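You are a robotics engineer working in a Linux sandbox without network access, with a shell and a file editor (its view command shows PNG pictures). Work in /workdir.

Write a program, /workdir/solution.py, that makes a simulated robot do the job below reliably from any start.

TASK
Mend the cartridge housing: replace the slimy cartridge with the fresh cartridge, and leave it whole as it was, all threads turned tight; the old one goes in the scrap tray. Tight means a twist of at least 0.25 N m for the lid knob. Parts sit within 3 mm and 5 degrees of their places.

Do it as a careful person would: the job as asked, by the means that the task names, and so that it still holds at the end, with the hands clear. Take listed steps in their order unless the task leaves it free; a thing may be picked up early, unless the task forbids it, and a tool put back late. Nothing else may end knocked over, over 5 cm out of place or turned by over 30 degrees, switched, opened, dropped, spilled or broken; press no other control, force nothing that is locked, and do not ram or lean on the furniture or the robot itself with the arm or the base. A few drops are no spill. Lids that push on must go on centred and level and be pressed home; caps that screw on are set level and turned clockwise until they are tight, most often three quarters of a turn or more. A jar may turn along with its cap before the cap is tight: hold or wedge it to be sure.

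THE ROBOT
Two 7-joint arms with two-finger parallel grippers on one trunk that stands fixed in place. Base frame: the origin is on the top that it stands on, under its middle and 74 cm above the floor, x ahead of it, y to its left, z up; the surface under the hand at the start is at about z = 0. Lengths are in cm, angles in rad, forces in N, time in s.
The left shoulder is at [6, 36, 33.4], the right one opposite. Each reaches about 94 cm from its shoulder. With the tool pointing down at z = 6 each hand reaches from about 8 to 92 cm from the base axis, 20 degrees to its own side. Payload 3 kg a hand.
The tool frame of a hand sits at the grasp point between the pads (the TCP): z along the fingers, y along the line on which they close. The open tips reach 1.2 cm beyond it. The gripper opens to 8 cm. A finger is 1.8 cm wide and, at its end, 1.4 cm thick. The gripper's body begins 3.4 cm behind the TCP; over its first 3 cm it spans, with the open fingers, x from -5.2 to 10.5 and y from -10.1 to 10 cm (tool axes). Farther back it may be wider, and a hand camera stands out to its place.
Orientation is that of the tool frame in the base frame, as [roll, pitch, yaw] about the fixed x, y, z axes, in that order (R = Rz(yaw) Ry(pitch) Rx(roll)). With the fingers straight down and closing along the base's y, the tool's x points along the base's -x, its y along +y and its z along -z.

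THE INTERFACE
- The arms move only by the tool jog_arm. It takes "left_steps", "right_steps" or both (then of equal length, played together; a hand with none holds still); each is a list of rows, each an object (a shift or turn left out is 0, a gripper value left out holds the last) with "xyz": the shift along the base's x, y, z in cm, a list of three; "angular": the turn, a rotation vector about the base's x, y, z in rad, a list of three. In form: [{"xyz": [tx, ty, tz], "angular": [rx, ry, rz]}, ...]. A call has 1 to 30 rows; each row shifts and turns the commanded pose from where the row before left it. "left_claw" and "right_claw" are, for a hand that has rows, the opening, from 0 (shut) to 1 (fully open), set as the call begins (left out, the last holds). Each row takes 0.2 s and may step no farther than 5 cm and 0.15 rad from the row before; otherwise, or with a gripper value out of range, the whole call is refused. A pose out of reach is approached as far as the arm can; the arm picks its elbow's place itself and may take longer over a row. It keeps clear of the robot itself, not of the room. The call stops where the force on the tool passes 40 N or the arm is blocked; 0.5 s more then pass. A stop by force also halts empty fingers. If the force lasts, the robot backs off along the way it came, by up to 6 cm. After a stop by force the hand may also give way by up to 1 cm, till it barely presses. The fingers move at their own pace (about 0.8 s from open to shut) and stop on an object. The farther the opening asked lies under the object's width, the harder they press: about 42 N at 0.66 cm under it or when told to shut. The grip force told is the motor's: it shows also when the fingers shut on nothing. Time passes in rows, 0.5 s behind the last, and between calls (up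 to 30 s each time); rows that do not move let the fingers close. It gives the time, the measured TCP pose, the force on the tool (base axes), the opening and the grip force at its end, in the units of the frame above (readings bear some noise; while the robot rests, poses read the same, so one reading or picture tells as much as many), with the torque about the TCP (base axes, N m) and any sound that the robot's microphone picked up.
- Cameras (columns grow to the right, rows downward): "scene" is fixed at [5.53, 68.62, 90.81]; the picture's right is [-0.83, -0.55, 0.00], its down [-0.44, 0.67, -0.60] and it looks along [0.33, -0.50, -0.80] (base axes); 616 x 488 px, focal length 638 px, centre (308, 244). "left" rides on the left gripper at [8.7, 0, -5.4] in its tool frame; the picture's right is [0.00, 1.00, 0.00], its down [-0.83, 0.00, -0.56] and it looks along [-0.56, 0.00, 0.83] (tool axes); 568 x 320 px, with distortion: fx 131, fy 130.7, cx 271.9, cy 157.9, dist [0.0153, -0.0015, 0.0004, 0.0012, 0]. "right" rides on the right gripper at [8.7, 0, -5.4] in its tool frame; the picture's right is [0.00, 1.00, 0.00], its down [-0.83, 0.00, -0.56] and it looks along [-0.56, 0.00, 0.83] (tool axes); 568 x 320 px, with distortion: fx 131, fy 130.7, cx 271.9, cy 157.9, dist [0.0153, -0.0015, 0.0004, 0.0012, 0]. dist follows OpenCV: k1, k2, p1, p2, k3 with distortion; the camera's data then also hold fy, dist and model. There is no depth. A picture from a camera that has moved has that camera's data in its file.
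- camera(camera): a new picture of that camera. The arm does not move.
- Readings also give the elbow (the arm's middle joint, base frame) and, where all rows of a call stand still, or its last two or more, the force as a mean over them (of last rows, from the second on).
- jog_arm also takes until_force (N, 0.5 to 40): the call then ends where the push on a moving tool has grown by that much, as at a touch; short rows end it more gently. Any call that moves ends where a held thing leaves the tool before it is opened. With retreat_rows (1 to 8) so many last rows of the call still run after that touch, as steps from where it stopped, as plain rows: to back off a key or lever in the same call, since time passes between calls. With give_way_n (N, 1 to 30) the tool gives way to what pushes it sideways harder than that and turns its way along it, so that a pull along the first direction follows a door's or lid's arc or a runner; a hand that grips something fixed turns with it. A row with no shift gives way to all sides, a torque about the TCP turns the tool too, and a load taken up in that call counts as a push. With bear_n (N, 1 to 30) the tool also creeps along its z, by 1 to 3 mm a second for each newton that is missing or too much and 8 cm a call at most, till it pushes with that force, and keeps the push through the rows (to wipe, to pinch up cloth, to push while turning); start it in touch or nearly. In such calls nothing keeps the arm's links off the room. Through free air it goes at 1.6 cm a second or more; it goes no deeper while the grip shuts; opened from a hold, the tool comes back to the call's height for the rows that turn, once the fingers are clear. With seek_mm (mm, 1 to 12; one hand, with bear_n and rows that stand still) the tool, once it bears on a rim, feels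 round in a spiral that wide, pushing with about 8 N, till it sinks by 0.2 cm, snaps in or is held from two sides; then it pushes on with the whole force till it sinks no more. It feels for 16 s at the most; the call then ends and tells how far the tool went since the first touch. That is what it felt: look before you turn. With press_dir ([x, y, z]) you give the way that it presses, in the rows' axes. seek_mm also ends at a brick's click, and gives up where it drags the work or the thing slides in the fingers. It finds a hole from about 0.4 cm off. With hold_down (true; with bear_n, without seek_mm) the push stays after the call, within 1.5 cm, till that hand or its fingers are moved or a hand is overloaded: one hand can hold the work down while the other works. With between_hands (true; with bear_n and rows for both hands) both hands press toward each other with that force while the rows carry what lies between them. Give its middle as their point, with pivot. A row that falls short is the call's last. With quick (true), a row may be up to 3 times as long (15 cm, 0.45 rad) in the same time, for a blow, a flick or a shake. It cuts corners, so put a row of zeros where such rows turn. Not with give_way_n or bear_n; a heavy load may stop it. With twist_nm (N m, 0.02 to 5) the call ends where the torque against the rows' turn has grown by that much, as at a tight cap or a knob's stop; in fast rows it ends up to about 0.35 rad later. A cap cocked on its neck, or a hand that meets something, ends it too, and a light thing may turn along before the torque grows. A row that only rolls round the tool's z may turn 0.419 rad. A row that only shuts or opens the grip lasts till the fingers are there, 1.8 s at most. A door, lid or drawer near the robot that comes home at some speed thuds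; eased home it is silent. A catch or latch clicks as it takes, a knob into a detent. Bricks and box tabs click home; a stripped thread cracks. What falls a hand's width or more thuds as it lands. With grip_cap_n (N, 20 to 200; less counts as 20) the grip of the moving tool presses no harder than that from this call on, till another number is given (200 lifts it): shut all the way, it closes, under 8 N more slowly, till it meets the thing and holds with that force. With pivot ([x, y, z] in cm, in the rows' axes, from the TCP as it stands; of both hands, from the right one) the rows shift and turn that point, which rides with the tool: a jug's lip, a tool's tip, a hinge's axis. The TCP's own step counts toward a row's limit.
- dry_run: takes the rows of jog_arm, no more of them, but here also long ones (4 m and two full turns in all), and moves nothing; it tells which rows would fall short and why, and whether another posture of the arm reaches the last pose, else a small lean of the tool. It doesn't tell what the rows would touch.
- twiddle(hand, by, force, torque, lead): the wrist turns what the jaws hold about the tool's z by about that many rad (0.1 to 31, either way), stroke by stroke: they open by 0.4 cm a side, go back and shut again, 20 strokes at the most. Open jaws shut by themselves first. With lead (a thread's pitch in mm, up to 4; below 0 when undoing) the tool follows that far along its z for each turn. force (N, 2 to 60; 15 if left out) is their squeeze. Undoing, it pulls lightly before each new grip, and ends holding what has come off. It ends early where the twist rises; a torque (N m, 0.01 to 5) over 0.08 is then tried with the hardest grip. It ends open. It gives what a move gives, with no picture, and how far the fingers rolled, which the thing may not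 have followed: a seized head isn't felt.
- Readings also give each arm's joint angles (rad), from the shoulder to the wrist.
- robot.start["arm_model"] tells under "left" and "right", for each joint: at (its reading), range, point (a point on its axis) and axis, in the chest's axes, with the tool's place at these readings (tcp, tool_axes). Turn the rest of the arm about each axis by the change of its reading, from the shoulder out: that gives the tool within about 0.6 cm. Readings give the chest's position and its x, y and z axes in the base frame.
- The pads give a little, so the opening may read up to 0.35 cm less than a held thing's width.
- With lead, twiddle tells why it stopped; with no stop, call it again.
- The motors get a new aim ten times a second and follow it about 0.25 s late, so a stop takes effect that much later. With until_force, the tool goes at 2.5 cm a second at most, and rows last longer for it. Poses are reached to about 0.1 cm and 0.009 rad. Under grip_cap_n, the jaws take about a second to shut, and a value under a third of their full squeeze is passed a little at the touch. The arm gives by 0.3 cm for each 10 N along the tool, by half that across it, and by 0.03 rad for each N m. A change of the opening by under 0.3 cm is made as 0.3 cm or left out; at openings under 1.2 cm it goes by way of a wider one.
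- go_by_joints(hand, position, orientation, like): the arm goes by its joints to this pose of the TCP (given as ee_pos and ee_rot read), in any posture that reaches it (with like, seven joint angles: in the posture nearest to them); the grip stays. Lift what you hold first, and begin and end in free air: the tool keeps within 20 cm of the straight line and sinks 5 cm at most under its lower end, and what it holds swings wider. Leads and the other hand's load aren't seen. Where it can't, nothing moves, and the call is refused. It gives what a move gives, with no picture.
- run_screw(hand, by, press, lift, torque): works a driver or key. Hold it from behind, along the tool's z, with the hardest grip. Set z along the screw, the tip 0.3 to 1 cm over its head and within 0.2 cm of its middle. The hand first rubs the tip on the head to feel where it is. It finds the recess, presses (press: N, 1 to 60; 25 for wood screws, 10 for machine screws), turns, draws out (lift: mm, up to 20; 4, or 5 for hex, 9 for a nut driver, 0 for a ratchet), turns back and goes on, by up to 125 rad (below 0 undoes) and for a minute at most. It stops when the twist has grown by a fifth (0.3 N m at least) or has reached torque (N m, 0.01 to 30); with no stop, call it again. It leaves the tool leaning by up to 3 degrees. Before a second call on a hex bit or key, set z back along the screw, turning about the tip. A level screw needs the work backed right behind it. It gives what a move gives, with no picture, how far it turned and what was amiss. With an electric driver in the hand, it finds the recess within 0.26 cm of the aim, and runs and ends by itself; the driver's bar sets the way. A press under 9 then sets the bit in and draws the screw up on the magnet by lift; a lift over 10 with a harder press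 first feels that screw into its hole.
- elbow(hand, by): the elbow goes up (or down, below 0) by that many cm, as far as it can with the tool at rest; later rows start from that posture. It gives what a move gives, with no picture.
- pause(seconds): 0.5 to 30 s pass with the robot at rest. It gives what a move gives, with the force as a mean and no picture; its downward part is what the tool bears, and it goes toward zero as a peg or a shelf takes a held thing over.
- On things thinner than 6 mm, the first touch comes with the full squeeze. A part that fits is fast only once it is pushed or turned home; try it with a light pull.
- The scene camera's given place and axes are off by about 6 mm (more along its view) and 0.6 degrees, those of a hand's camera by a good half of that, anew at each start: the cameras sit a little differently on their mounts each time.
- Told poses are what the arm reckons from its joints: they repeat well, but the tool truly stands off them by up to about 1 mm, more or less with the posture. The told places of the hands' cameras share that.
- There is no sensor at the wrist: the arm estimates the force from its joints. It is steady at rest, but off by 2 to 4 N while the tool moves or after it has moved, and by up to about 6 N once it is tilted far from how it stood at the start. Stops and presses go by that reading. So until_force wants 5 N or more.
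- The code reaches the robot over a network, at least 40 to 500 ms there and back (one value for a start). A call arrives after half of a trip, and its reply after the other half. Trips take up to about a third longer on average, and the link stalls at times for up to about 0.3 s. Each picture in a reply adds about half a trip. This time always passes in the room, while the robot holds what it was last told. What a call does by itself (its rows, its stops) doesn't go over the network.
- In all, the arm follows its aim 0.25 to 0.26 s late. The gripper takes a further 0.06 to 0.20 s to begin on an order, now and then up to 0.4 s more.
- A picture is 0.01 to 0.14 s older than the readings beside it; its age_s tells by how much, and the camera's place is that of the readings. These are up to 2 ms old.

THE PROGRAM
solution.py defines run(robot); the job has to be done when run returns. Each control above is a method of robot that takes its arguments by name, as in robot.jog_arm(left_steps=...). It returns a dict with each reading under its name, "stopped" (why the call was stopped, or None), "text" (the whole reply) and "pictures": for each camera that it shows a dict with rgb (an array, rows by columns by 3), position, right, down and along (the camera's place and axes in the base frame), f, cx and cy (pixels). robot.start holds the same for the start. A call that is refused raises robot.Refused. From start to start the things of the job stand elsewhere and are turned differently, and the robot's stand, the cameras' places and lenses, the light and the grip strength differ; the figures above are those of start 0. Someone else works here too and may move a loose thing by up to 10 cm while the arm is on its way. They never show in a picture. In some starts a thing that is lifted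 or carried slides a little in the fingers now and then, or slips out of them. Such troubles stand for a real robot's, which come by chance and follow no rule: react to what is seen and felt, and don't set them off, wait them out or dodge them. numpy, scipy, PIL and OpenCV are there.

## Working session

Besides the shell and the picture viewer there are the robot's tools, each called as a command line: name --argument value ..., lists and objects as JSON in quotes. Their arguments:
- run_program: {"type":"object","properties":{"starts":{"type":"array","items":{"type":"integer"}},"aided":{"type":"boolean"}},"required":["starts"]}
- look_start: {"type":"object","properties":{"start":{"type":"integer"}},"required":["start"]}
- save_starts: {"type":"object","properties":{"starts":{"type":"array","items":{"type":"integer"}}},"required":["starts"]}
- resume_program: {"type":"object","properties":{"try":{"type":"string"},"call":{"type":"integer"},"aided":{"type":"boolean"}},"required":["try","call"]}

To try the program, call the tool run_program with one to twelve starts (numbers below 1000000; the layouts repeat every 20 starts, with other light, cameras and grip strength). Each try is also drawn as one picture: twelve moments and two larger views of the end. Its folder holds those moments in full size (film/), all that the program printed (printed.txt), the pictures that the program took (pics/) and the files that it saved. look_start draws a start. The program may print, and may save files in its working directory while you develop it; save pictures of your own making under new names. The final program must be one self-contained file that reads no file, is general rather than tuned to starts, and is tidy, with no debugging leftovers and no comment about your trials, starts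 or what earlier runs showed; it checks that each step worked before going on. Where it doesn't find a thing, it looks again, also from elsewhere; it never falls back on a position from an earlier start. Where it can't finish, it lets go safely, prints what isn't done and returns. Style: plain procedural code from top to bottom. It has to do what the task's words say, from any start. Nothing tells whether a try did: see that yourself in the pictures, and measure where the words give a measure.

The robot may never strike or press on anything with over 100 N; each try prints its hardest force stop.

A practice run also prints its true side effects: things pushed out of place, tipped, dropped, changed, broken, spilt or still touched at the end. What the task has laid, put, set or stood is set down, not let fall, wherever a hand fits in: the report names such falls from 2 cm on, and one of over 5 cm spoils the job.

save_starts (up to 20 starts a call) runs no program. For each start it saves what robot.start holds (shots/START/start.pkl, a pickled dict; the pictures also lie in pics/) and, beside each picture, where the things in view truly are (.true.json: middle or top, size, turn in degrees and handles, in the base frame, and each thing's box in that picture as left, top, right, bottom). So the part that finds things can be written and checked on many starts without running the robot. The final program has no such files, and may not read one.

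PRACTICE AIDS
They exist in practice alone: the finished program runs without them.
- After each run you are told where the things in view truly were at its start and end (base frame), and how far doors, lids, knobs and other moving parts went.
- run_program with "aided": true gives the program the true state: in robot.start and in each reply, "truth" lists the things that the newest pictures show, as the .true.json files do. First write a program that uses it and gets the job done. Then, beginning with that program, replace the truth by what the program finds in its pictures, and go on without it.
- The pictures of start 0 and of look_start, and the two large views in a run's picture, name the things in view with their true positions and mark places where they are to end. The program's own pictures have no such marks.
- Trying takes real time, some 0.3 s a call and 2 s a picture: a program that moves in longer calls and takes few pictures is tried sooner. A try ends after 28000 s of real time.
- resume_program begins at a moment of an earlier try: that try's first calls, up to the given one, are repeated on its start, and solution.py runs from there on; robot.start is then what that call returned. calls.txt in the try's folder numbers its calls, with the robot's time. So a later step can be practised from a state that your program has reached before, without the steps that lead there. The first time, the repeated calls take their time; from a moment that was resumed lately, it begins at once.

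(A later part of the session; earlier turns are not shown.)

run_program --starts '[1000,1001,1003,1004,1005,1006,1009,1012,1016,1019]' --aided true

```text
start 1000: the program ran to its end; ended at 1077 s after 395 calls; force stops 0; side effects: none; picture: runs/055_start1000/film.png
truly, at the start (base frame, cm): fresh cartridge middle [24.7, -15.5, 6.3], turned 170.0 degrees; housing lid middle [35.0, 10.0, 15.6], turned -90.0 degrees; lid knob middle [35.0, 10.0, 19.9], turned -90.0 degrees; scrap top [37.7, 37.7, 0.4], turned -98.0 degrees; leaflet middle [60.5, 34.2, 13.3], turned -85.0 degrees; scrap tray middle [37.7, 37.7, 1.5], turned -98.0 degrees; housing tank middle [35.0, 10.0, 9.9], turned -90.0 degrees
truly, at the end (base frame, cm): housing lid middle [35.0, 9.8, 15.6], turned 44.0 degrees; lid knob middle [35.0, 9.8, 19.9], turned -160.0 degrees; slimy cartridge middle [37.7, 37.7, 6.7], turned -150.0 degrees; scrap top [37.7, 37.7, 0.4], turned -98.0 degrees
t183 DROP knob at 9.5 from the housing
t244 DROP lid at 6.3 from the housing
t411 DROP lid at 5.4 from the housing
t450 study lid tilt 180 true (180, [34.9, -22.5, 2.9])
t640 DROP knob at 5.1 from the housing
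t704 study knob tilt 180 true (180, [53.5, -8.6, 1.4])
t804 study knob tilt 85 true (90, [52.9, -9.3, 2.2])
Done: the fresh cartridge is in, the knob is tight and the old cartridge is in the tray.
end t1077

start 1001: the program ran to its end; ended at 588 s after 229 calls; force stops 0; side effects: none; picture: runs/055_start1001/film.png
truly, at the start (base frame, cm): fresh cartridge middle [42.3, -32.7, 6.3], turned -35.0 degrees; housing lid middle [35.0, 0.0, 15.6], turned -90.0 degrees; lid knob middle [35.0, 0.0, 19.9], turned -90.0 degrees; scrap top [30.9, 29.1, 0.4], turned -72.0 degrees; leaflet middle [59.2, 17.7, 13.3], turned -84.0 degrees
truly, at the end (base frame, cm): housing lid middle [35.0, 0.0, 15.6], turned -62.0 degrees; lid knob middle [82.8, -12.4, 2.1], turned -2.0 degrees; slimy cartridge middle [31.0, 29.0, 6.7], turned -90.0 degrees; scrap top [30.9, 29.1, 0.4], turned -72.0 degrees
t182 DROP knob at 13.4 from the housing
t223 DROP lid at 15.4 from the housing
t452 DROP lid at 13.6 from the housing
t549 DROP knob at 6.6 from the housing
Stopped: the knob is not to be found. Not done: turn the knob tight.
end t588

start 1003: the program ran to its end; ended at 1301 s after 500 calls; force stops 1, the hardest at 42 N; side effects: none; picture: runs/055_start1003/film.png
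truly, at the start (base frame, cm): fresh cartridge middle [28.9, -19.4, 6.3], turned -129.0 degrees; housing lid middle [25.0, 5.0, 15.6], turned -90.0 degrees; lid knob middle [25.0, 5.0, 19.9], turned -90.0 degrees; scrap top [24.9, 33.4, 0.4], turned -105.0 degrees; leaflet middle [48.6, 28.9, 13.3], turned -90.0 degrees; scrap tray middle [24.9, 33.4, 1.5], turned -105.0 degrees
truly, at the end (base frame, cm): fresh cartridge middle [24.9, 5.0, 8.3], turned -99.0 degrees; housing lid middle [27.0, 4.0, 18.4], turned -120.0 degrees; lid knob middle [31.3, -8.5, 1.4], turned 47.0 degrees; slimy cartridge middle [25.1, 33.3, 6.7], turned -135.0 degrees; scrap top [24.9, 33.4, 0.4], turned -105.0 degrees
t193 DROP knob at 8.7 from the housing
t256 study knob tilt 174 true (169, [32.4, -4.8, 1.9])
t288 DROP lid at 10.3 from the housing
t334 study lid tilt 137 true (136, [38.5, -3.3, 3.6])
t595 DROP lid at 2.6 from the housing
t618 study lid tilt 164 true (30, [27.1, 4.0, 18.4])
t700 study lid tilt 164 true (30, [27.0, 3.9, 18.4])
t796 study lid tilt 56 true (27, [27.5, 4.9, 18.5])
t886 study lid tilt 56 true (29, [27.3, 5.3, 18.4])
t980 study lid tilt 62 true (30, [27.2, 5.5, 18.5])
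t1067 study lid tilt 56 true (29, [27.3, 5.1, 18.4])
t1158 study lid tilt 162 true (29, [27.2, 5.8, 18.4])
t1238 study lid tilt 166 true (29, [26.8, 3.9, 18.5])
Stopped: the lid does not stand upright. Not done: put the lid on, turn the knob tight.
end t1302

start 1004: the program ran to its end; ended at 941 s after 358 calls; force stops 0; side effects: none; picture: runs/055_start1004/film.png
truly, at the start (base frame, cm): fresh cartridge middle [13.4, -12.9, 6.3], turned 24.0 degrees; housing lid middle [30.0, 5.0, 15.6], turned -90.0 degrees; lid knob middle [30.0, 5.0, 19.9], turned -90.0 degrees; scrap top [29.7, 32.2, 0.4], turned -66.0 degrees; leaflet middle [53.7, 21.5, 13.3], turned -96.0 degrees; scrap tray middle [29.7, 32.2, 1.5], turned -66.0 degrees
truly, at the end (base frame, cm): fresh cartridge middle [13.4, -12.9, 6.3], turned 24.0 degrees; housing lid middle [33.0, 2.2, 17.9], turned -106.0 degrees; lid knob middle [34.8, -6.7, 1.4], turned -57.0 degrees; slimy cartridge middle [30.0, 5.0, 8.3], turned -90.0 degrees; scrap top [29.7, 32.2, 0.4], turned -66.0 degrees
t184 DROP knob at 12.6 from the housing
t223 DROP lid at 4.3 from the housing
t254 study lid tilt 63 true (33, [33.0, 2.1, 18.1])
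t340 study lid tilt 62 true (31, [33.0, 2.4, 18.1])
t440 study lid tilt 56 true (31, [33.1, 2.5, 18.0])
t525 study lid tilt 61 true (31, [33.3, 2.8, 18.0])
t606 study lid tilt 60 true (31, [33.3, 2.8, 18.0])
t697 study lid tilt 58 true (31, [33.3, 2.8, 18.0])
t784 study lid tilt 62 true (31, [33.2, 2.5, 18.0])
t878 study lid tilt 63 true (32, [33.2, 2.5, 17.9])
Stopped: the lid does not stand upright. Not done: take the lid off, scrap the old cartridge, put the fresh cartridge in, put the lid on, turn the knob tight.
end t941

start 1005: the program ran to its end; ended at 1252 s after 411 calls; force stops 0; side effects: none; picture: runs/055_start1005/film.png
truly, at the start (base frame, cm): fresh cartridge middle [34.5, -32.9, 6.3], turned -110.0 degrees; housing lid middle [25.0, -10.0, 15.6], turned -90.0 degrees; lid knob middle [25.0, -10.0, 19.9], turned -90.0 degrees; scrap top [25.0, 19.9, 0.4], turned -92.0 degrees; leaflet middle [52.4, 25.3, 13.3], turned -101.0 degrees; housing tank middle [25.0, -10.0, 9.9], turned -90.0 degrees
truly, at the end (base frame, cm): housing lid middle [25.0, -10.1, 15.6], turned 117.0 degrees; lid knob middle [25.0, -10.0, 19.9], turned -85.0 degrees; slimy cartridge middle [25.1, 19.8, 6.7], turned -120.0 degrees; scrap top [25.0, 19.9, 0.4], turned -92.0 degrees
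t188 DROP knob at 3.8 from the housing
t278 study knob tilt 180 true (180, [60.6, -33.5, 1.4])
t315 DROP lid at 13.2 from the housing
t387 study lid tilt 180 true (180, [49.4, -21.8, 2.9])
t572 study lid tilt 180 true (180, [49.4, -21.8, 2.9])
t700 DROP lid at 14.1 from the housing
t827 study knob tilt 180 true (180, [60.6, -33.5, 1.4])
t938 study knob tilt 87 true (90, [55.6, -32.6, 2.2])
t1018 DROP knob at 13.0 from the housing
Done: the fresh cartridge is in, the knob is tight and the old cartridge is in the tray.
end t1251

start 1006: the program ran to its end; ended at 1283 s after 435 calls; force stops 0; side effects: none; picture: runs/055_start1006/film.png
truly, at the start (base frame, cm): fresh cartridge middle [17.5, -16.7, 6.3], turned -44.0 degrees; housing lid middle [25.0, 5.0, 15.6], turned -90.0 degrees; lid knob middle [25.0, 5.0, 19.9], turned -90.0 degrees; scrap top [34.0, 32.1, 0.4], turned -103.0 degrees; leaflet middle [56.5, 34.2, 13.3], turned -88.0 degrees; scrap tray middle [34.0, 32.1, 1.5], turned -103.0 degrees
truly, at the end (base frame, cm): housing lid middle [25.0, 4.9, 15.6], turned -77.0 degrees; slimy cartridge middle [34.1, 32.0, 6.7], turned -135.0 degrees; scrap top [34.0, 32.1, 0.4], turned -103.0 degrees
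t195 DROP knob at 4.9 from the housing
t251 study knob tilt 54 true (55, [52.7, -7.4, 1.9])
t499 DROP lid at 11.0 from the housing
t650 study knob tilt 54 true (55, [52.7, -7.4, 1.9])
t733 DROP knob at 7.3 from the housing
t830 set_down knob failed, holds True, at [25.33, 4.6, 21.57], 0.3 from the housing
t901 study knob tilt 180 true (180, [38.7, -12.3, 1.4])
t1009 study knob tilt 90 true (90, [38.1, -12.8, 2.2])
Done: the fresh cartridge is in, the knob is tight and the old cartridge is in the tray.
end t1283

start 1009: the program ran to its end; ended at 1316 s after 588 calls; force stops 0; side effects: none; picture: runs/055_start1009/film.png
truly, at the start (base frame, cm): fresh cartridge middle [24.5, -37.9, 6.3], turned 1.0 degrees; housing lid middle [25.0, -10.0, 15.6], turned -90.0 degrees; lid knob middle [25.0, -10.0, 19.9], turned -90.0 degrees; scrap top [20.0, 11.5, 0.4], turned -95.0 degrees; leaflet middle [45.7, 22.6, 13.3], turned -87.0 degrees
truly, at the end (base frame, cm): fresh cartridge middle [25.0, -10.1, 8.3], turned 1.0 degrees; housing lid middle [27.2, -10.7, 18.4], turned -161.0 degrees; lid knob middle [14.7, -16.4, 2.2], turned 45.0 degrees; slimy cartridge middle [20.0, 11.4, 6.7], turned -90.0 degrees; scrap top [20.0, 11.5, 0.4], turned -95.0 degrees
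t193 DROP knob at 2.8 from the housing
t242 study knob tilt 105 true (100, [15.8, -14.9, 2.7])
t371 study knob tilt 91 true (90, [14.7, -16.4, 2.2])
t402 DROP lid at 6.2 from the housing
t611 DROP lid at 3.3 from the housing
t633 study lid tilt 55 true (26, [27.2, -12.3, 18.5])
t726 study lid tilt 73 true (30, [26.5, -11.7, 18.4])
t812 study lid tilt 72 true (29, [26.5, -11.7, 18.5])
t893 study lid tilt 55 true (29, [26.4, -11.7, 18.4])
t983 study lid tilt 69 true (30, [27.0, -11.1, 18.4])
t1082 study lid tilt 69 true (30, [27.1, -10.9, 18.4])
t1162 study lid tilt 70 true (30, [27.2, -10.7, 18.4])
t1249 study lid tilt 68 true (30, [27.2, -10.7, 18.4])
Stopped: the lid does not stand upright. Not done: put the lid on, turn the knob tight.
end t1316

start 1012: the program ran to its end; ended at 1607 s after 569 calls; force stops 0; side effects: none; picture: runs/055_start1012/film.png
truly, at the start (base frame, cm): fresh cartridge middle [12.7, -21.2, 6.3], turned -110.0 degrees; housing lid middle [30.0, -5.0, 15.6], turned -90.0 degrees; lid knob middle [30.0, -5.0, 19.9], turned -90.0 degrees; scrap top [26.7, 21.2, 0.4], turned -116.0 degrees; leaflet middle [59.1, 18.6, 13.3], turned -90.0 degrees
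truly, at the end (base frame, cm): fresh cartridge middle [30.0, -5.0, 8.3], turned -104.0 degrees; housing lid middle [30.0, -5.0, 15.6], turned 145.0 degrees; lid knob middle [30.0, -4.9, 19.9], turned 56.0 degrees; slimy cartridge middle [26.7, 21.2, 6.7], turned -90.0 degrees; scrap top [26.7, 21.2, 0.4], turned -116.0 degrees
t185 DROP knob at 6.8 from the housing
t241 study knob tilt 53 true (55, [51.5, -19.2, 1.9])
t277 DROP lid at 15.0 from the housing
t434 DROP lid at 9.6 from the housing
t499 study lid tilt 179 true (179, [53.7, -27.5, 2.9])
t560 study lid tilt 135 true (136, [50.1, -15.6, 3.6])
t631 set_down lid failed, holds True, at [45.99, -0.05, 44.0], 16.7 from the housing
t770 DROP knob at 11.5 from the housing
t814 set_down knob failed, holds False, at [40.39, -10.52, 15.01], 11.7 from the housing
t871 study knob tilt 53 true (55, [42.3, -10.3, 1.9])
t905 set_down knob failed, holds False, at [42.65, -10.78, 13.7], 13.8 from the housing
t977 study knob tilt 179 true (180, [50.5, -7.8, 1.4])
t1021 set_down knob failed, holds False, at [50.58, -8.09, 28.98], 20.7 from the housing
t1101 study knob tilt 179 true (180, [50.3, -8.0, 1.4])
t1215 study knob tilt 86 true (90, [50.8, -14.1, 2.2])
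t1320 study knob tilt 47 true (45, [52.1, -14.7, 1.9])
Done: the fresh cartridge is in, the knob is tight and the old cartridge is in the tray.
end t1607

start 1016: the program ran to its end; ended at 1310 s after 476 calls; force stops 0; side effects: none; picture: runs/055_start1016/film.png
truly, at the start (base frame, cm): fresh cartridge middle [24.6, -24.4, 6.3], turned -40.0 degrees; housing lid middle [20.0, 0.0, 15.6], turned -90.0 degrees; lid knob middle [20.0, 0.0, 19.9], turned -90.0 degrees; scrap top [20.8, 29.6, 0.4], turned -89.0 degrees; leaflet middle [50.0, 22.5, 13.3], turned -96.0 degrees
truly, at the end (base frame, cm): fresh cartridge middle [20.1, 0.0, 8.3], turned -40.0 degrees; housing lid middle [22.4, 0.6, 18.5], turned -49.0 degrees; lid knob middle [40.3, -49.0, 1.9], turned 123.0 degrees; slimy cartridge middle [20.6, 29.5, 6.7], turned -89.0 degrees; scrap top [20.8, 29.6, 0.4], turned -89.0 degrees
t208 DROP knob at 1.4 from the housing
t294 study knob tilt 52 true (56, [40.3, -49.0, 1.9])
t332 DROP lid at 15.2 from the housing
t523 DROP lid at 2.7 from the housing
t554 study lid tilt 160 true (30, [21.3, -1.9, 18.4])
t642 study lid tilt 158 true (30, [21.2, -1.9, 18.4])
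t737 study lid tilt 63 true (30, [21.2, -1.9, 18.4])
t830 study lid tilt 62 true (30, [21.5, -1.8, 18.5])
t927 study lid tilt 61 true (30, [22.1, -1.3, 18.6])
t1050 study lid tilt 62 true (29, [22.0, -1.4, 18.5])
t1142 study lid tilt 164 true (29, [22.0, -1.1, 18.5])
t1246 study lid tilt 59 true (29, [22.3, 0.3, 18.4])
Stopped: the lid does not stand upright. Not done: put the lid on, turn the knob tight.
end t1310

start 1019: the program ran to its end; ended at 684 s after 255 calls; force stops 0; side effects: cf lid on the floor; picture: runs/055_start1019/film.png
truly, at the start (base frame, cm): fresh cartridge middle [37.0, -20.5, 6.3], turned 164.0 degrees; housing lid middle [25.0, 0.0, 15.6], turned -90.0 degrees; lid knob middle [25.0, 0.0, 19.9], turned -90.0 degrees; scrap top [23.0, 27.3, 0.4], turned -73.0 degrees; leaflet middle [50.8, 20.3, 13.3], turned -103.0 degrees
truly, at the end (base frame, cm): fresh cartridge middle [24.9, -0.1, 8.3], turned -173.0 degrees; housing lid middle [34.6, -117.3, -71.1], turned -68.0 degrees; lid knob middle [49.5, -33.2, 1.9], turned -123.0 degrees; slimy cartridge middle [23.2, 27.3, 6.7], turned -88.0 degrees; scrap top [23.0, 27.3, 0.4], turned -73.0 degrees
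t194 DROP knob at 6.4 from the housing
t271 study knob tilt 57 true (56, [49.8, -33.3, 1.9])
t308 DROP lid at 4.8 from the housing
t482 DROP lid at 8.0 from the housing
t584 study lid tilt 137 true (136, [54.1, -41.1, 3.6])
Stopped: the lid is not to be found. Not done: put the lid on, turn the knob tight.
end t684
```

```bash
cd /workdir; ls; ls dev runs | head -120; wc -l dev/main.py
```

```text
crop.py
dev
log.txt
pics
runs
shots
solution.py
start0
dev:
a1.py
a2.py
coll.py
drops.py
e1.py
e10.py
e11.py
e12.py
e2.py
e3.py
e4.py
e5.py
e6.py
e7.py
e8.py
e9.py
f.sh
g.sh
hollow.py
lib.py
main.py
main_v1.py
main_v2.py
main_v3.py
main_v4.py
main_v5.py
main_v6.py
main_v7.py
main_v8.py
main_v9.py
mk.py
mont.py
motion.py
off.py
pm.py
pr.sh
vis0.py
vstress.py
wrap.py

runs:
002_start0
003_start0
004_start0
005_start0
006_start0
007_start0
008_start0
009_start0
010_start0
011_start0
012_start0
013_start0
013_start1
013_start2
013_start20
013_start3
013_start7
014_start0
014_start5
015_start0
015_start5
015_start8
016_start12
016_start4
017_start0
017_start1
017_start10
017_start14
017_start2
017_start3
017_start5
017_start6
017_start7
017_start9
018_start11
018_start13
018_start15
018_start16
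018_start17
018_start18
018_start19
018_start21
018_start24
018_start25
018_start26
018_start8
019_start0
019_start10
019_start3
019_start7
020_start0
020_start1
020_start10
020_start11
020_start13
020_start15
020_start16
020_start17
020_start2
020_start3
020_start7
020_start8
021_start3
022_start3
023_start0
023_start1
023_start10
023_start12
023_start14
023_start18
023_start19
023_start4
023_start5
023_start6
023_start8
023_start9
024_start1
025_start0
1037 dev/main.py
```

```bash
cd /workdir; sed -n 1,420p dev/main.py
```

```text
"""Swap the cartridge of the housing.

Knob and lid are set aside, the slimy cartridge goes into the tray and the fresh one
into the tank, then the lid is seated and the knob turned tight. Lengths are in cm.
A hand's pose is (place, yaw, lean): the hand leans back towards the heading of its yaw.
"""
import cv2
import numpy as np
from scipy.optimize import differential_evolution, minimize
from scipy.spatial.transform import Rotation

SHOULDER = {'left': np.array([6.0, 36.0]), 'right': np.array([6.0, -36.0])}
PARK = {'left': np.array([28.0, 62.0, 45.0]), 'right': np.array([28.0, -62.0, 45.0])}
MIDDLE_YAW = {'left': -0.8, 'right': 0.8}  # middle of the wrist's range, from the arm's bearing
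MIRROR = {'left': 1, 'right': -1}  # the sense in which the last joint turns the hand
CAMERA_IN_TOOL = np.array([8.7, 0.0, -5.4])
SHOULDER_HEIGHT, UPPER_ARM, LOWER_ARM = 33.4, 32.7, 39.3
LEAN = 0.715  # the camera looks down, and the palm clears the tank's rod
SWING = (-0.6, 0.92)  # the leans at which a hand can set a part on the table
MEETING = np.array([46.0, 0.0, 44.0])  # where one hand passes the lid to the other
ROD_TOP = 19.7
TRAY_FLOOR = 0.4
THREAD = 0.5  # the knob's travel on its rod
TRIES = 10  # for each part that is to be moved
UP = np.array([0.0, 0.0, 1.0])
STILL = {'xyz': [0.0, 0.0, 0.0]}

# Heights count from a part's foot. seat: the foot's height in the housing. face: the height of the
# coloured top, a ring on it and one around it. grip: the height of the fingers on it. squeeze: the
# grip that it bears, in N. leans: those of a hand on the upright part. shape: the profile, as radii
# and heights. pleats: the stretch of the profile that lacks the part's colour.
CARTRIDGE = dict(radius=4.8, height=12.5, seat=2.0, face=(10.5, 2.6, 4.4, 5.3, 6.5),
                 grip=12.15, squeeze=20, leans=(LEAN,), pleats=1,
                 shape=((4.75, 0), (4.75, 0.7), (4.75, 9.8), (4.75, 10.5), (2.15, 10.5), (2.15, 12.5)))
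PARTS = {
    'knob': dict(radius=2.6, height=2.8, seat=18.5, face=(2.5, 0.0, 2.1, 3.0, 4.5),
                 grip=2.0, squeeze=200, leans=(0.0, 0.4, 0.8, -0.45),
                 shape=((1.4, 0), (1.4, 1.2), (2.3, 1.2), (2.3, 2.7))),
    'lid': dict(radius=6.8, height=5.8, seat=12.7, face=(2.0, 3.2, 6.4, 6.8, 9.2),
                grip=5.25, squeeze=200, leans=(0.0, 0.45),
                shape=((5.5, 0), (5.5, 0.8), (6.8, 0.8), (6.8, 1.35), (5.8, 1.35), (2.15, 3.6), (2.15, 5.8))),
    'old cartridge': CARTRIDGE,
    'fresh cartridge': CARTRIDGE,
    'tank': dict(radius=7.2, height=13.5, seat=0.0, face=(13.5, 5.0, 6.7, 7.5, 9.0)),
    'tray': dict(radius=10.5, height=3.0, seat=0.0, face=(3.0, 6.0, 7.8, 11.0, 13.0)),
}
# Ranges of (red - green) / sum, (green - blue) / sum and brightness, all against the bare table.
COLOURS = {
    'knob': ((0.15, -0.06, 0.2), (1.0, 0.06, 2.0)),
    'lid': ((-0.03, -0.04, 0.0), (0.03, 0.03, 0.64)),
    'old cartridge': ((-0.15, -0.05, 0.3), (-0.02, 0.07, 1.3)),
    'fresh cartridge': ((-0.3, -0.4, 0.3), (-0.035, -0.075, 2.0)),
    'tank': ((0.005, 0.022, 0.2), (0.06, 0.125, 1.5)),
    'tray': ((0.035, 0.115, 0.4), (0.15, 0.4, 2.0)),
    'table': ((-0.02, -0.02, 0.62), (0.016, 0.018, 1.35)),
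}
# The round edges by which a part is measured: radius, height, and the mix of red, green and blue
# that falls most from inside the edge to outside.
EDGES = {
    'knob': [(2.36, 2.8, (1, -1, 0))],
    'lid': [(2.08, 5.8, (1, 1, 1)), (6.75, 1.35, (-1, -1, -1))],
    'old cartridge': [(4.76, 10.5, (-1, 1.15, 0)), (4.75, 10.5, (-1, 1, 1))],
    'fresh cartridge': [(4.76, 10.5, (-1, 0, 1))],
    'tank': [(6.87, 13.5, (1, 0, -1)), (6.03, 13.5, (1, 1, 1))],
}
HOLLOW = ((6.75, 0.8), (5.0, 0.0), (1.25, 2.9))  # the edges of the lid's underside, all darker within

CELL = 0.25
GRID = np.stack(np.meshgrid(np.arange(0.0, 76.0, CELL), np.arange(-66.0, 66.0, CELL), indexing='ij'), -1)
TURN = np.arange(72) * np.pi / 36
HAND = np.array(
    [(x, y, z) for x, wide, z in ((-0.9, 5, 1.2), (0.9, 5, 1.2), (0, 7, -2)) for y in (-wide, wide)]
    + [(x, y, z) for x, z in ((-3, -4.3), (3, -4.3), (-4, -7), (4, -7)) for y in (-10, -6, -2, 2, 6, 10)]
    + [(x, y, z) for x, z in ((-5.2, -4.5), (-5.2, -8), (6.5, -4.5), (10, -5.4), (10.5, -8)) for y in (-3, 3)]
    + [(6.5 * np.cos(a), 6.5 * np.sin(a), z) for a in TURN[::9] for z in (-12, -17, -22, -28)])
FOREARM = np.array([(x, y, -5.5) for x in (0, -10, -20) for y in (-8, 0, 8)])  # its underside, from the wrist

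readings = {}  # the robot's newest readings
where = {}  # the place of each thing's foot
mounted = []  # the parts in the housing, from the bottom up
lobe = {}  # the heading of one of the knob's six lobes
turned = {}  # how far the hands have turned each part while they carried it
camera_shift = {}  # each hand camera's error, in its tool frame
room = {}  # the table's clutter, and how far ahead the hands may go
barred = []  # poses that a hand did not get to


class Stuck(Exception):
    pass


# Geometry

def at(xy, z):
    return np.array([xy[0], xy[1], z], float)


def apart(a, b):
    return np.linalg.norm(np.asarray(a)[..., :2] - np.asarray(b)[..., :2], axis=-1)


def heading(yaw):
    return np.array([np.cos(yaw), np.sin(yaw), 0.0])


def axis(toward, tilt):
    return heading(toward) * np.sin(tilt) + UP * np.cos(tilt)


def tipped(points, up):
    """The points of an upright part when it is given this axis."""
    return points @ Rotation.from_euler('ZY', [np.arctan2(up[1], up[0]), np.arccos(up[2])]).as_matrix().T


def other(hand):
    return 'left' if hand == 'right' else 'right'


def bearing(hand, place):
    return np.arctan2(place[1] - SHOULDER[hand][1], place[0] - SHOULDER[hand][0])


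def attitude(yaw, lean):
    return Rotation.from_euler('ZY', [yaw, lean + np.pi])


def plane(z):
    return np.dstack([GRID, np.full(GRID.shape[:2], z)])


def circles(middle, radii):
    return middle + np.multiply.outer(radii, np.stack([np.cos(TURN), np.sin(TURN), 0 * TURN], -1))


def off_line(points, a, b):
    """The level distance of points from the stretch between a and b."""
    span = b[..., :2] - a[:2]
    share = np.clip(((points[..., :2] - a[:2]) * span).sum(-1) / (apart(a, b) ** 2 + 1e-9), 0, 1)
    return apart(points, a[:2] + share[..., None] * span)


def obstacles(but=None):
    """Everything on the table as upright cylinders: rows of x, y, radius, top."""
    rows = [(*foot[:2], PARTS[kind]['radius'], foot[2] + PARTS[kind]['height'])
            for kind, foot in where.items() if kind != but]
    if 'tank' in where:
        rows += [(*where['tank'][:2], 0.6, ROD_TOP), (*where['tank'][:2], 11.5, 6.0)]
    if 'clutter' not in room:
        return np.array([(35.0, 0.0, 100.0, 30.0)])
    tops = room['clutter'][::8, ::8]
    return np.vstack([rows, np.column_stack([GRID[::8, ::8][tops > 0], np.ones((tops > 0).sum()), tops[tops > 0]])])


def tallest(a, b, reach, but=None):
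    """The top of the tallest thing within reach of the stretch between a and b."""
    things = obstacles(but)
    return things[off_line(things, a, b) < things[:, 2] + reach, 3].max(initial=0.0)


def arm(hand, target):
    """The elbow at its highest, the wrist and the forearm's attitude for a pose of the hand."""
    shoulder, back = at(SHOULDER[hand], SHOULDER_HEIGHT), attitude(*target[1:]).apply(-UP)
    wrist = flange = target[0] + 20.7 * back
    for _ in range(3):
        reach, way = np.linalg.norm(wrist - shoulder), bearing(hand, wrist)
        rise = np.arcsin((wrist - shoulder)[2] / reach)
        rise += np.arccos(np.clip((UPPER_ARM ** 2 + reach ** 2 - LOWER_ARM ** 2) / (2 * UPPER_ARM * reach), -1, 1))
        elbow = shoulder + UPPER_ARM * (heading(way) * np.cos(rise) + UP * np.sin(rise))
        forearm = Rotation.from_euler('ZY', [way, np.arctan2((elbow - wrist)[2], apart(elbow, wrist)) + 0.21])
        across = np.cross(back, np.cross(back, forearm.apply([1, 0, 0])))
        wrist = flange + 8.8 * across / np.linalg.norm(across)
    return elbow, wrist, forearm


def strain(hand, target):
    """Grows as the hand comes in line with the forearm, or its roll nears the end of its range."""
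    place, yaw, lean = target
    bend = -arm(hand, target)[2].apply(UP) @ attitude(yaw, lean).apply(UP)
    return 25 * max(0.6 - bend, 0) + max(abs(yaw - bearing(hand, place) - MIDDLE_YAW[hand]) - 1.5, 0)


def crowding(hand, target, but):
    """How badly the arm at this pose crowds the things on the table and the other arm's base."""
    _, wrist, forearm = arm(hand, target)
    points = np.vstack([target[0] + attitude(*target[1:]).apply(HAND), wrist + forearm.apply(FOREARM)])
    if points[:, 2].min() < 0.2 or points[:, 0].max() > room['ahead']:
        return np.inf
    things = np.vstack([obstacles(but), (*SHOULDER[other(hand)], 12.0, 50.0)])
    gaps = np.dstack([apart(points[:, None], things) - things[:, 2], points[:, None, 2] - things[:, 3]])
    gap = (np.linalg.norm(np.maximum(gaps, 0), axis=2) + 2 * np.minimum(gaps.max(2), 0)).min(1)
    return (np.maximum(3.0 - gap, 0) ** 2).sum() / 4


def awkwardness(hand, places):
    """Grows where places on the table lie far from a hand's shoulder or behind the housing."""
    reach = apart(places, SHOULDER[hand]) + 0.01
    wrist = places[..., :2] + (SHOULDER[hand] - places[..., :2]) * (10 / reach)[..., None]
    return 0.2 * reach + 2 * np.maximum(reach - 68, 0) + 2 * np.maximum(18 - apart(wrist, where['tank']), 0)


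def on_housing(foot):
    return apart(foot, where['tank']) < 3.0


def hand_for(place):
    return 'right' if on_housing(place) else min(SHOULDER, key=lambda hand: awkwardness(hand, place))


# Moving

def pose(hand):
    place = np.array(readings[hand + '_ee_pos'], float)
    axes = Rotation.from_euler('xyz', readings[hand + '_ee_rot']).as_matrix()
    yaw = np.arctan2(-axes[0, 1], axes[1, 1])
    lean = np.arctan2(-axes[:, 2] @ heading(yaw), -axes[2, 2])
    wound = bearing(hand, place) + MIRROR[hand] * readings[hand + '_joint angles'][6]
    return place, yaw + 2 * np.pi * np.round((wound - yaw) / (2 * np.pi)), lean


def rows_through(hand, way, step, turn):
    """Rows that lead from the hand's pose through the poses of a way, with a halt at each."""
    place, yaw, lean = pose(hand)
    before = Rotation.from_euler('xyz', readings[hand + '_ee_rot'])
    askew = (attitude(yaw, lean) * before.inv()).as_rotvec()  # after a move that fell short
    count = int(np.linalg.norm(askew) / turn + 0.7)
    rows = [{'angular': (askew / count).tolist()} for _ in range(count)]
    before = attitude(yaw, lean) if rows else before
    for to_place, to_yaw, to_lean in way:
        count = int(max(np.linalg.norm(to_place - place) / step, np.hypot(to_yaw - yaw, to_lean - lean) / turn)) + 1
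        for share in np.arange(1, count + 1) / count:
            after = attitude(yaw + share * (to_yaw - yaw), lean + share * (to_lean - lean))
            rows.append({'xyz': ((to_place - place) / count).tolist(),
                         'angular': (after * before.inv()).as_rotvec().tolist()})
            before = after
        rows.append(STILL)
        place, yaw, lean = to_place, to_yaw, to_lean
    return rows


def move(robot, hand, way, step=3.5, **options):
    """Go through the poses of a way. True if the hand got to the last."""
    rows = rows_through(hand, way, step, 0.11) + [STILL]
    for first in range(0, len(rows), 30):
        readings.update(robot.jog_arm(**{hand + '_steps': rows[first:first + 30]}, **options))
        if readings['stopped']:
            return False
    if readings[hand + '_elbow'][2] < arm(hand, pose(hand))[0][2] - 3.0:
        readings.update(robot.elbow(hand=hand, by=30))
    place, yaw, lean = pose(hand)
    return np.linalg.norm(place - way[-1][0]) < 0.8 and np.hypot(yaw - way[-1][1], lean - way[-1][2]) < 0.06


def in_reach(robot, hand, way):
    rows = [row for row in rows_through(hand, way, 30.0, 0.6) if row is not STILL]
    return 'every row is in reach' in robot.dry_run(**{hand + '_steps': rows})['text']


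def feel_down(robot, hand, target, step=1.0):
    """Sink to a pose, stopping at a touch. True if nothing was in the way."""
    for _ in range(4):
        before = pose(hand)[0][2]
        if move(robot, hand, [target], step, until_force=8):
            return True
        if before - pose(hand)[0][2] < 0.3 or 'left the tool' in (readings['stopped'] or ''):
            break
    return False


def jaws(robot, hand, opening):
    readings.update(robot.jog_arm(**{hand + '_steps': [STILL] * 6, hand + '_claw': opening / 8.0}))


def holds(hand, thinnest=2.0):
    return thinnest < readings[hand + '_finger_gap'] < 5.4 and readings[hand + '_grip_force'] > 5


def raised(target, z):
    return at(target[0], max(target[0][2], z)), target[1], target[2]


def way_across(start, target, height):
    """The way up, across and to above the target, at the height that a stretch needs and clear of the wall."""
    swing = max(attitude(*angles).apply(HAND)[:, 0].max() for angles in np.linspace(start[1:], target[1:], 12))
    way = [start, target]
    if max(start[0][0], target[0][0]) + swing > room['ahead']:
        way[1:1] = [(np.minimum(place, [room['ahead'] - swing, np.inf, np.inf]), yaw, lean) for place, yaw, lean in way]
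    z = max(height(a[0], b[0]) for a, b in zip(way, way[1:]))
    return [raised(stop, z) for stop in way]


def way_over(start, target):
    """The way of an empty hand to above the target."""
    return way_across(start, target, lambda a, b: max(tallest(a, b, 13.0) + 3.0, 17.0))


def yaws(hand, place, first=0.0, step=np.pi / 12):
    """The yaws first + n * step that the wrist allows at a place."""
    every = first + step * np.arange(-60, 61)
    return every[np.abs(every - bearing(hand, place) - MIDDLE_YAW[hand]) < 2.6]


def best_way(robot, hand, targets, way_to, but, liked_yaw, drawback=lambda yaw, lean: 0.0):
    """The way to that of the targets which leaves most room and is in reach, or None."""
    def cost(target):
        place, yaw, lean = target
        failures = sum(np.linalg.norm(place - bad[0]) < 2.0 and np.hypot(yaw - bad[1], lean - bad[2]) < 0.4
                       for bad in barred)
        return (crowding(hand, target, but) + strain(hand, target) + drawback(yaw, lean) + 20 * failures
                + 0.5 * abs(yaw - liked_yaw) + 2 * abs(lean) + 0.2 * place[2])

    costs = np.array([cost(target) for target in targets])
    for index in np.argsort(costs)[:60]:
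        way = way_to(targets[index])
        if costs[index] < np.inf and in_reach(robot, hand, way):
            return way
    return None


def park(robot, hand):
    if np.linalg.norm(pose(hand)[0] - PARK[hand]) < 2.0:
        return
    target = (PARK[hand], 0.0, 0.0)
    if not move(robot, hand, way_over(pose(hand), target), **{hand + '_claw': 1.0}):
        move(robot, hand, [raised(pose(hand), 40.0)])
        readings.update(robot.go_by_joints(hand=hand, position=PARK[hand].tolist(), orientation=[np.pi, 0.0, np.pi],
                                           like=robot.start[hand + '_joint angles']))
    if np.linalg.norm(pose(hand)[0] - PARK[hand]) > 5.0:
        raise Stuck('the %s hand cannot get out of the way' % hand)


def go(robot, hand, targets, liked_yaw=None):
    """Take the empty hand to the best of some poses, the other hand parked."""
    park(robot, other(hand))
    for _ in range(3):
        start = pose(hand)
        way = best_way(robot, hand, targets, lambda target: way_over(start, target) + [target], None,
                       start[1] if liked_yaw is None else liked_yaw)
        if way and move(robot, hand, way[:-1], **{hand + '_claw': 1.0}):
            if way[-1][0][2] < pose(hand)[0][2] - 0.3:
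                feel_down(robot, hand, way[-1])
            return
        park(robot, hand)
    raise Stuck('a place to look from is out of reach')


# Reading pictures

def project(picture, points):
    rays = points - picture['position']
    depth = np.maximum(rays @ picture['along'], 1e-3)
    x, y = rays @ picture['right'] / depth, rays @ picture['down'] / depth
    k1, k2, p1, p2, k3 = picture['dist']
    r2 = np.minimum(x * x + y * y, 9.0)
    gain = 1 + r2 * (k1 + r2 * (k2 + r2 * k3))
    u = picture['f'] * (x * gain + 2 * p1 * x * y + p2 * (r2 + 2 * x * x)) + picture['cx']
    v = picture['fy'] * (y * gain + p1 * (r2 + 2 * y * y) + 2 * p2 * x * y) + picture['cy']
    return u.astype(np.float32), v.astype(np.float32)


def sample(picture, image, points):
    """The values of an image, laid over the picture, at points in the room."""
    return cv2.remap(image.astype(np.float32), *project(picture, points), cv2.INTER_LINEAR, borderValue=0)


def snap(robot, hand):
    """A picture from a hand, with its colours measured against the table's."""
    picture = dict(robot.camera(camera=hand)['pictures'][hand])
    tool = Rotation.from_euler('xyz', readings[hand + '_ee_rot'])
    picture['position'] = picture['position'] + tool.apply(camera_shift.get(hand, np.zeros(3)))
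    rgb = picture['rgb'].astype(np.float32)
    v, u = np.indices(rgb.shape[:2]) - np.array([picture['cy'], picture['cx']])[:, None, None]
    picture['open'] = (v < 22) | ((v < 85) & (np.abs(u) < 40))  # not behind the gripper
    table = plane(0.0)[40:240:4, 84:444:4]
    colours = sample(picture, rgb, table)[sample(picture, picture['open'], table) > 0.99] + 0.1
    brightness = colours.mean(1, keepdims=True)
    rgb /= np.median(colours / brightness, axis=0) * np.median(brightness)
    red, green, blue = cv2.split(cv2.GaussianBlur(rgb, (0, 0), 1.0))
    total = red + green + blue + 0.05
    picture['rgb'] = rgb
    picture['hue'] = np.dstack([(red - green) / total, (green - blue) / total, total / 3])
    return picture


def coloured(picture, kind):
    low, high = COLOURS[kind]
    return ((picture['hue'] > low) & (picture['hue'] < high)).all(-1) & picture['open']


def disc(outer, inner=0.0):
    steps = np.arange(-int(outer / CELL), int(outer / CELL) + 1) * CELL
    radius = np.hypot(*np.meshgrid(steps, steps))
    return ((radius >= inner) & (radius <= outer)).astype(np.uint8)


def ring_mean(values, inner, outer):
    ring = disc(outer, inner).astype(np.float32)
    return cv2.filter2D(values, -1, ring / ring.sum(), borderType=cv2.BORDER_CONSTANT)


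def likeness(picture, kind, foot_z):
    """For each cell of the table, how much the picture looks like that thing being there."""
    height, *rings = PARTS[kind]['face']
    colour = sample(picture, coloured(picture, kind), plane(foot_z + height))
    standing = ring_mean(colour, *rings[:2]) - ring_mean(colour, *rings[2:])
    if PARTS[kind] is not CARTRIDGE or foot_z > 0:
        return standing
    # On its side, a cartridge shows little more of its colour than the rims of its ends.
    ends = ring_mean(sample(picture, coloured(picture, kind), plane(CARTRIDGE['radius'])), 0.0, 7.0)
    return np.maximum(standing, 0.45 * np.tanh(14 * ring_mean(ends, 0.0, 4.0)))


def sighting(pictures, kind, foot_z, allowed=True):
    """The score and the place of the best match of a thing among the allowed cells."""
    score = np.mean([likeness(picture, kind, foot_z) for picture in pictures], axis=0) * allowed
    best = np.unravel_index(np.argmax(score), score.shape)
    return score[best], at(GRID[best], foot_z)


def outline(picture, foot, radius, height, mix):
    """Fit a part's round edge, seen from above: the misfit, the part's foot and a lobe's heading."""
```

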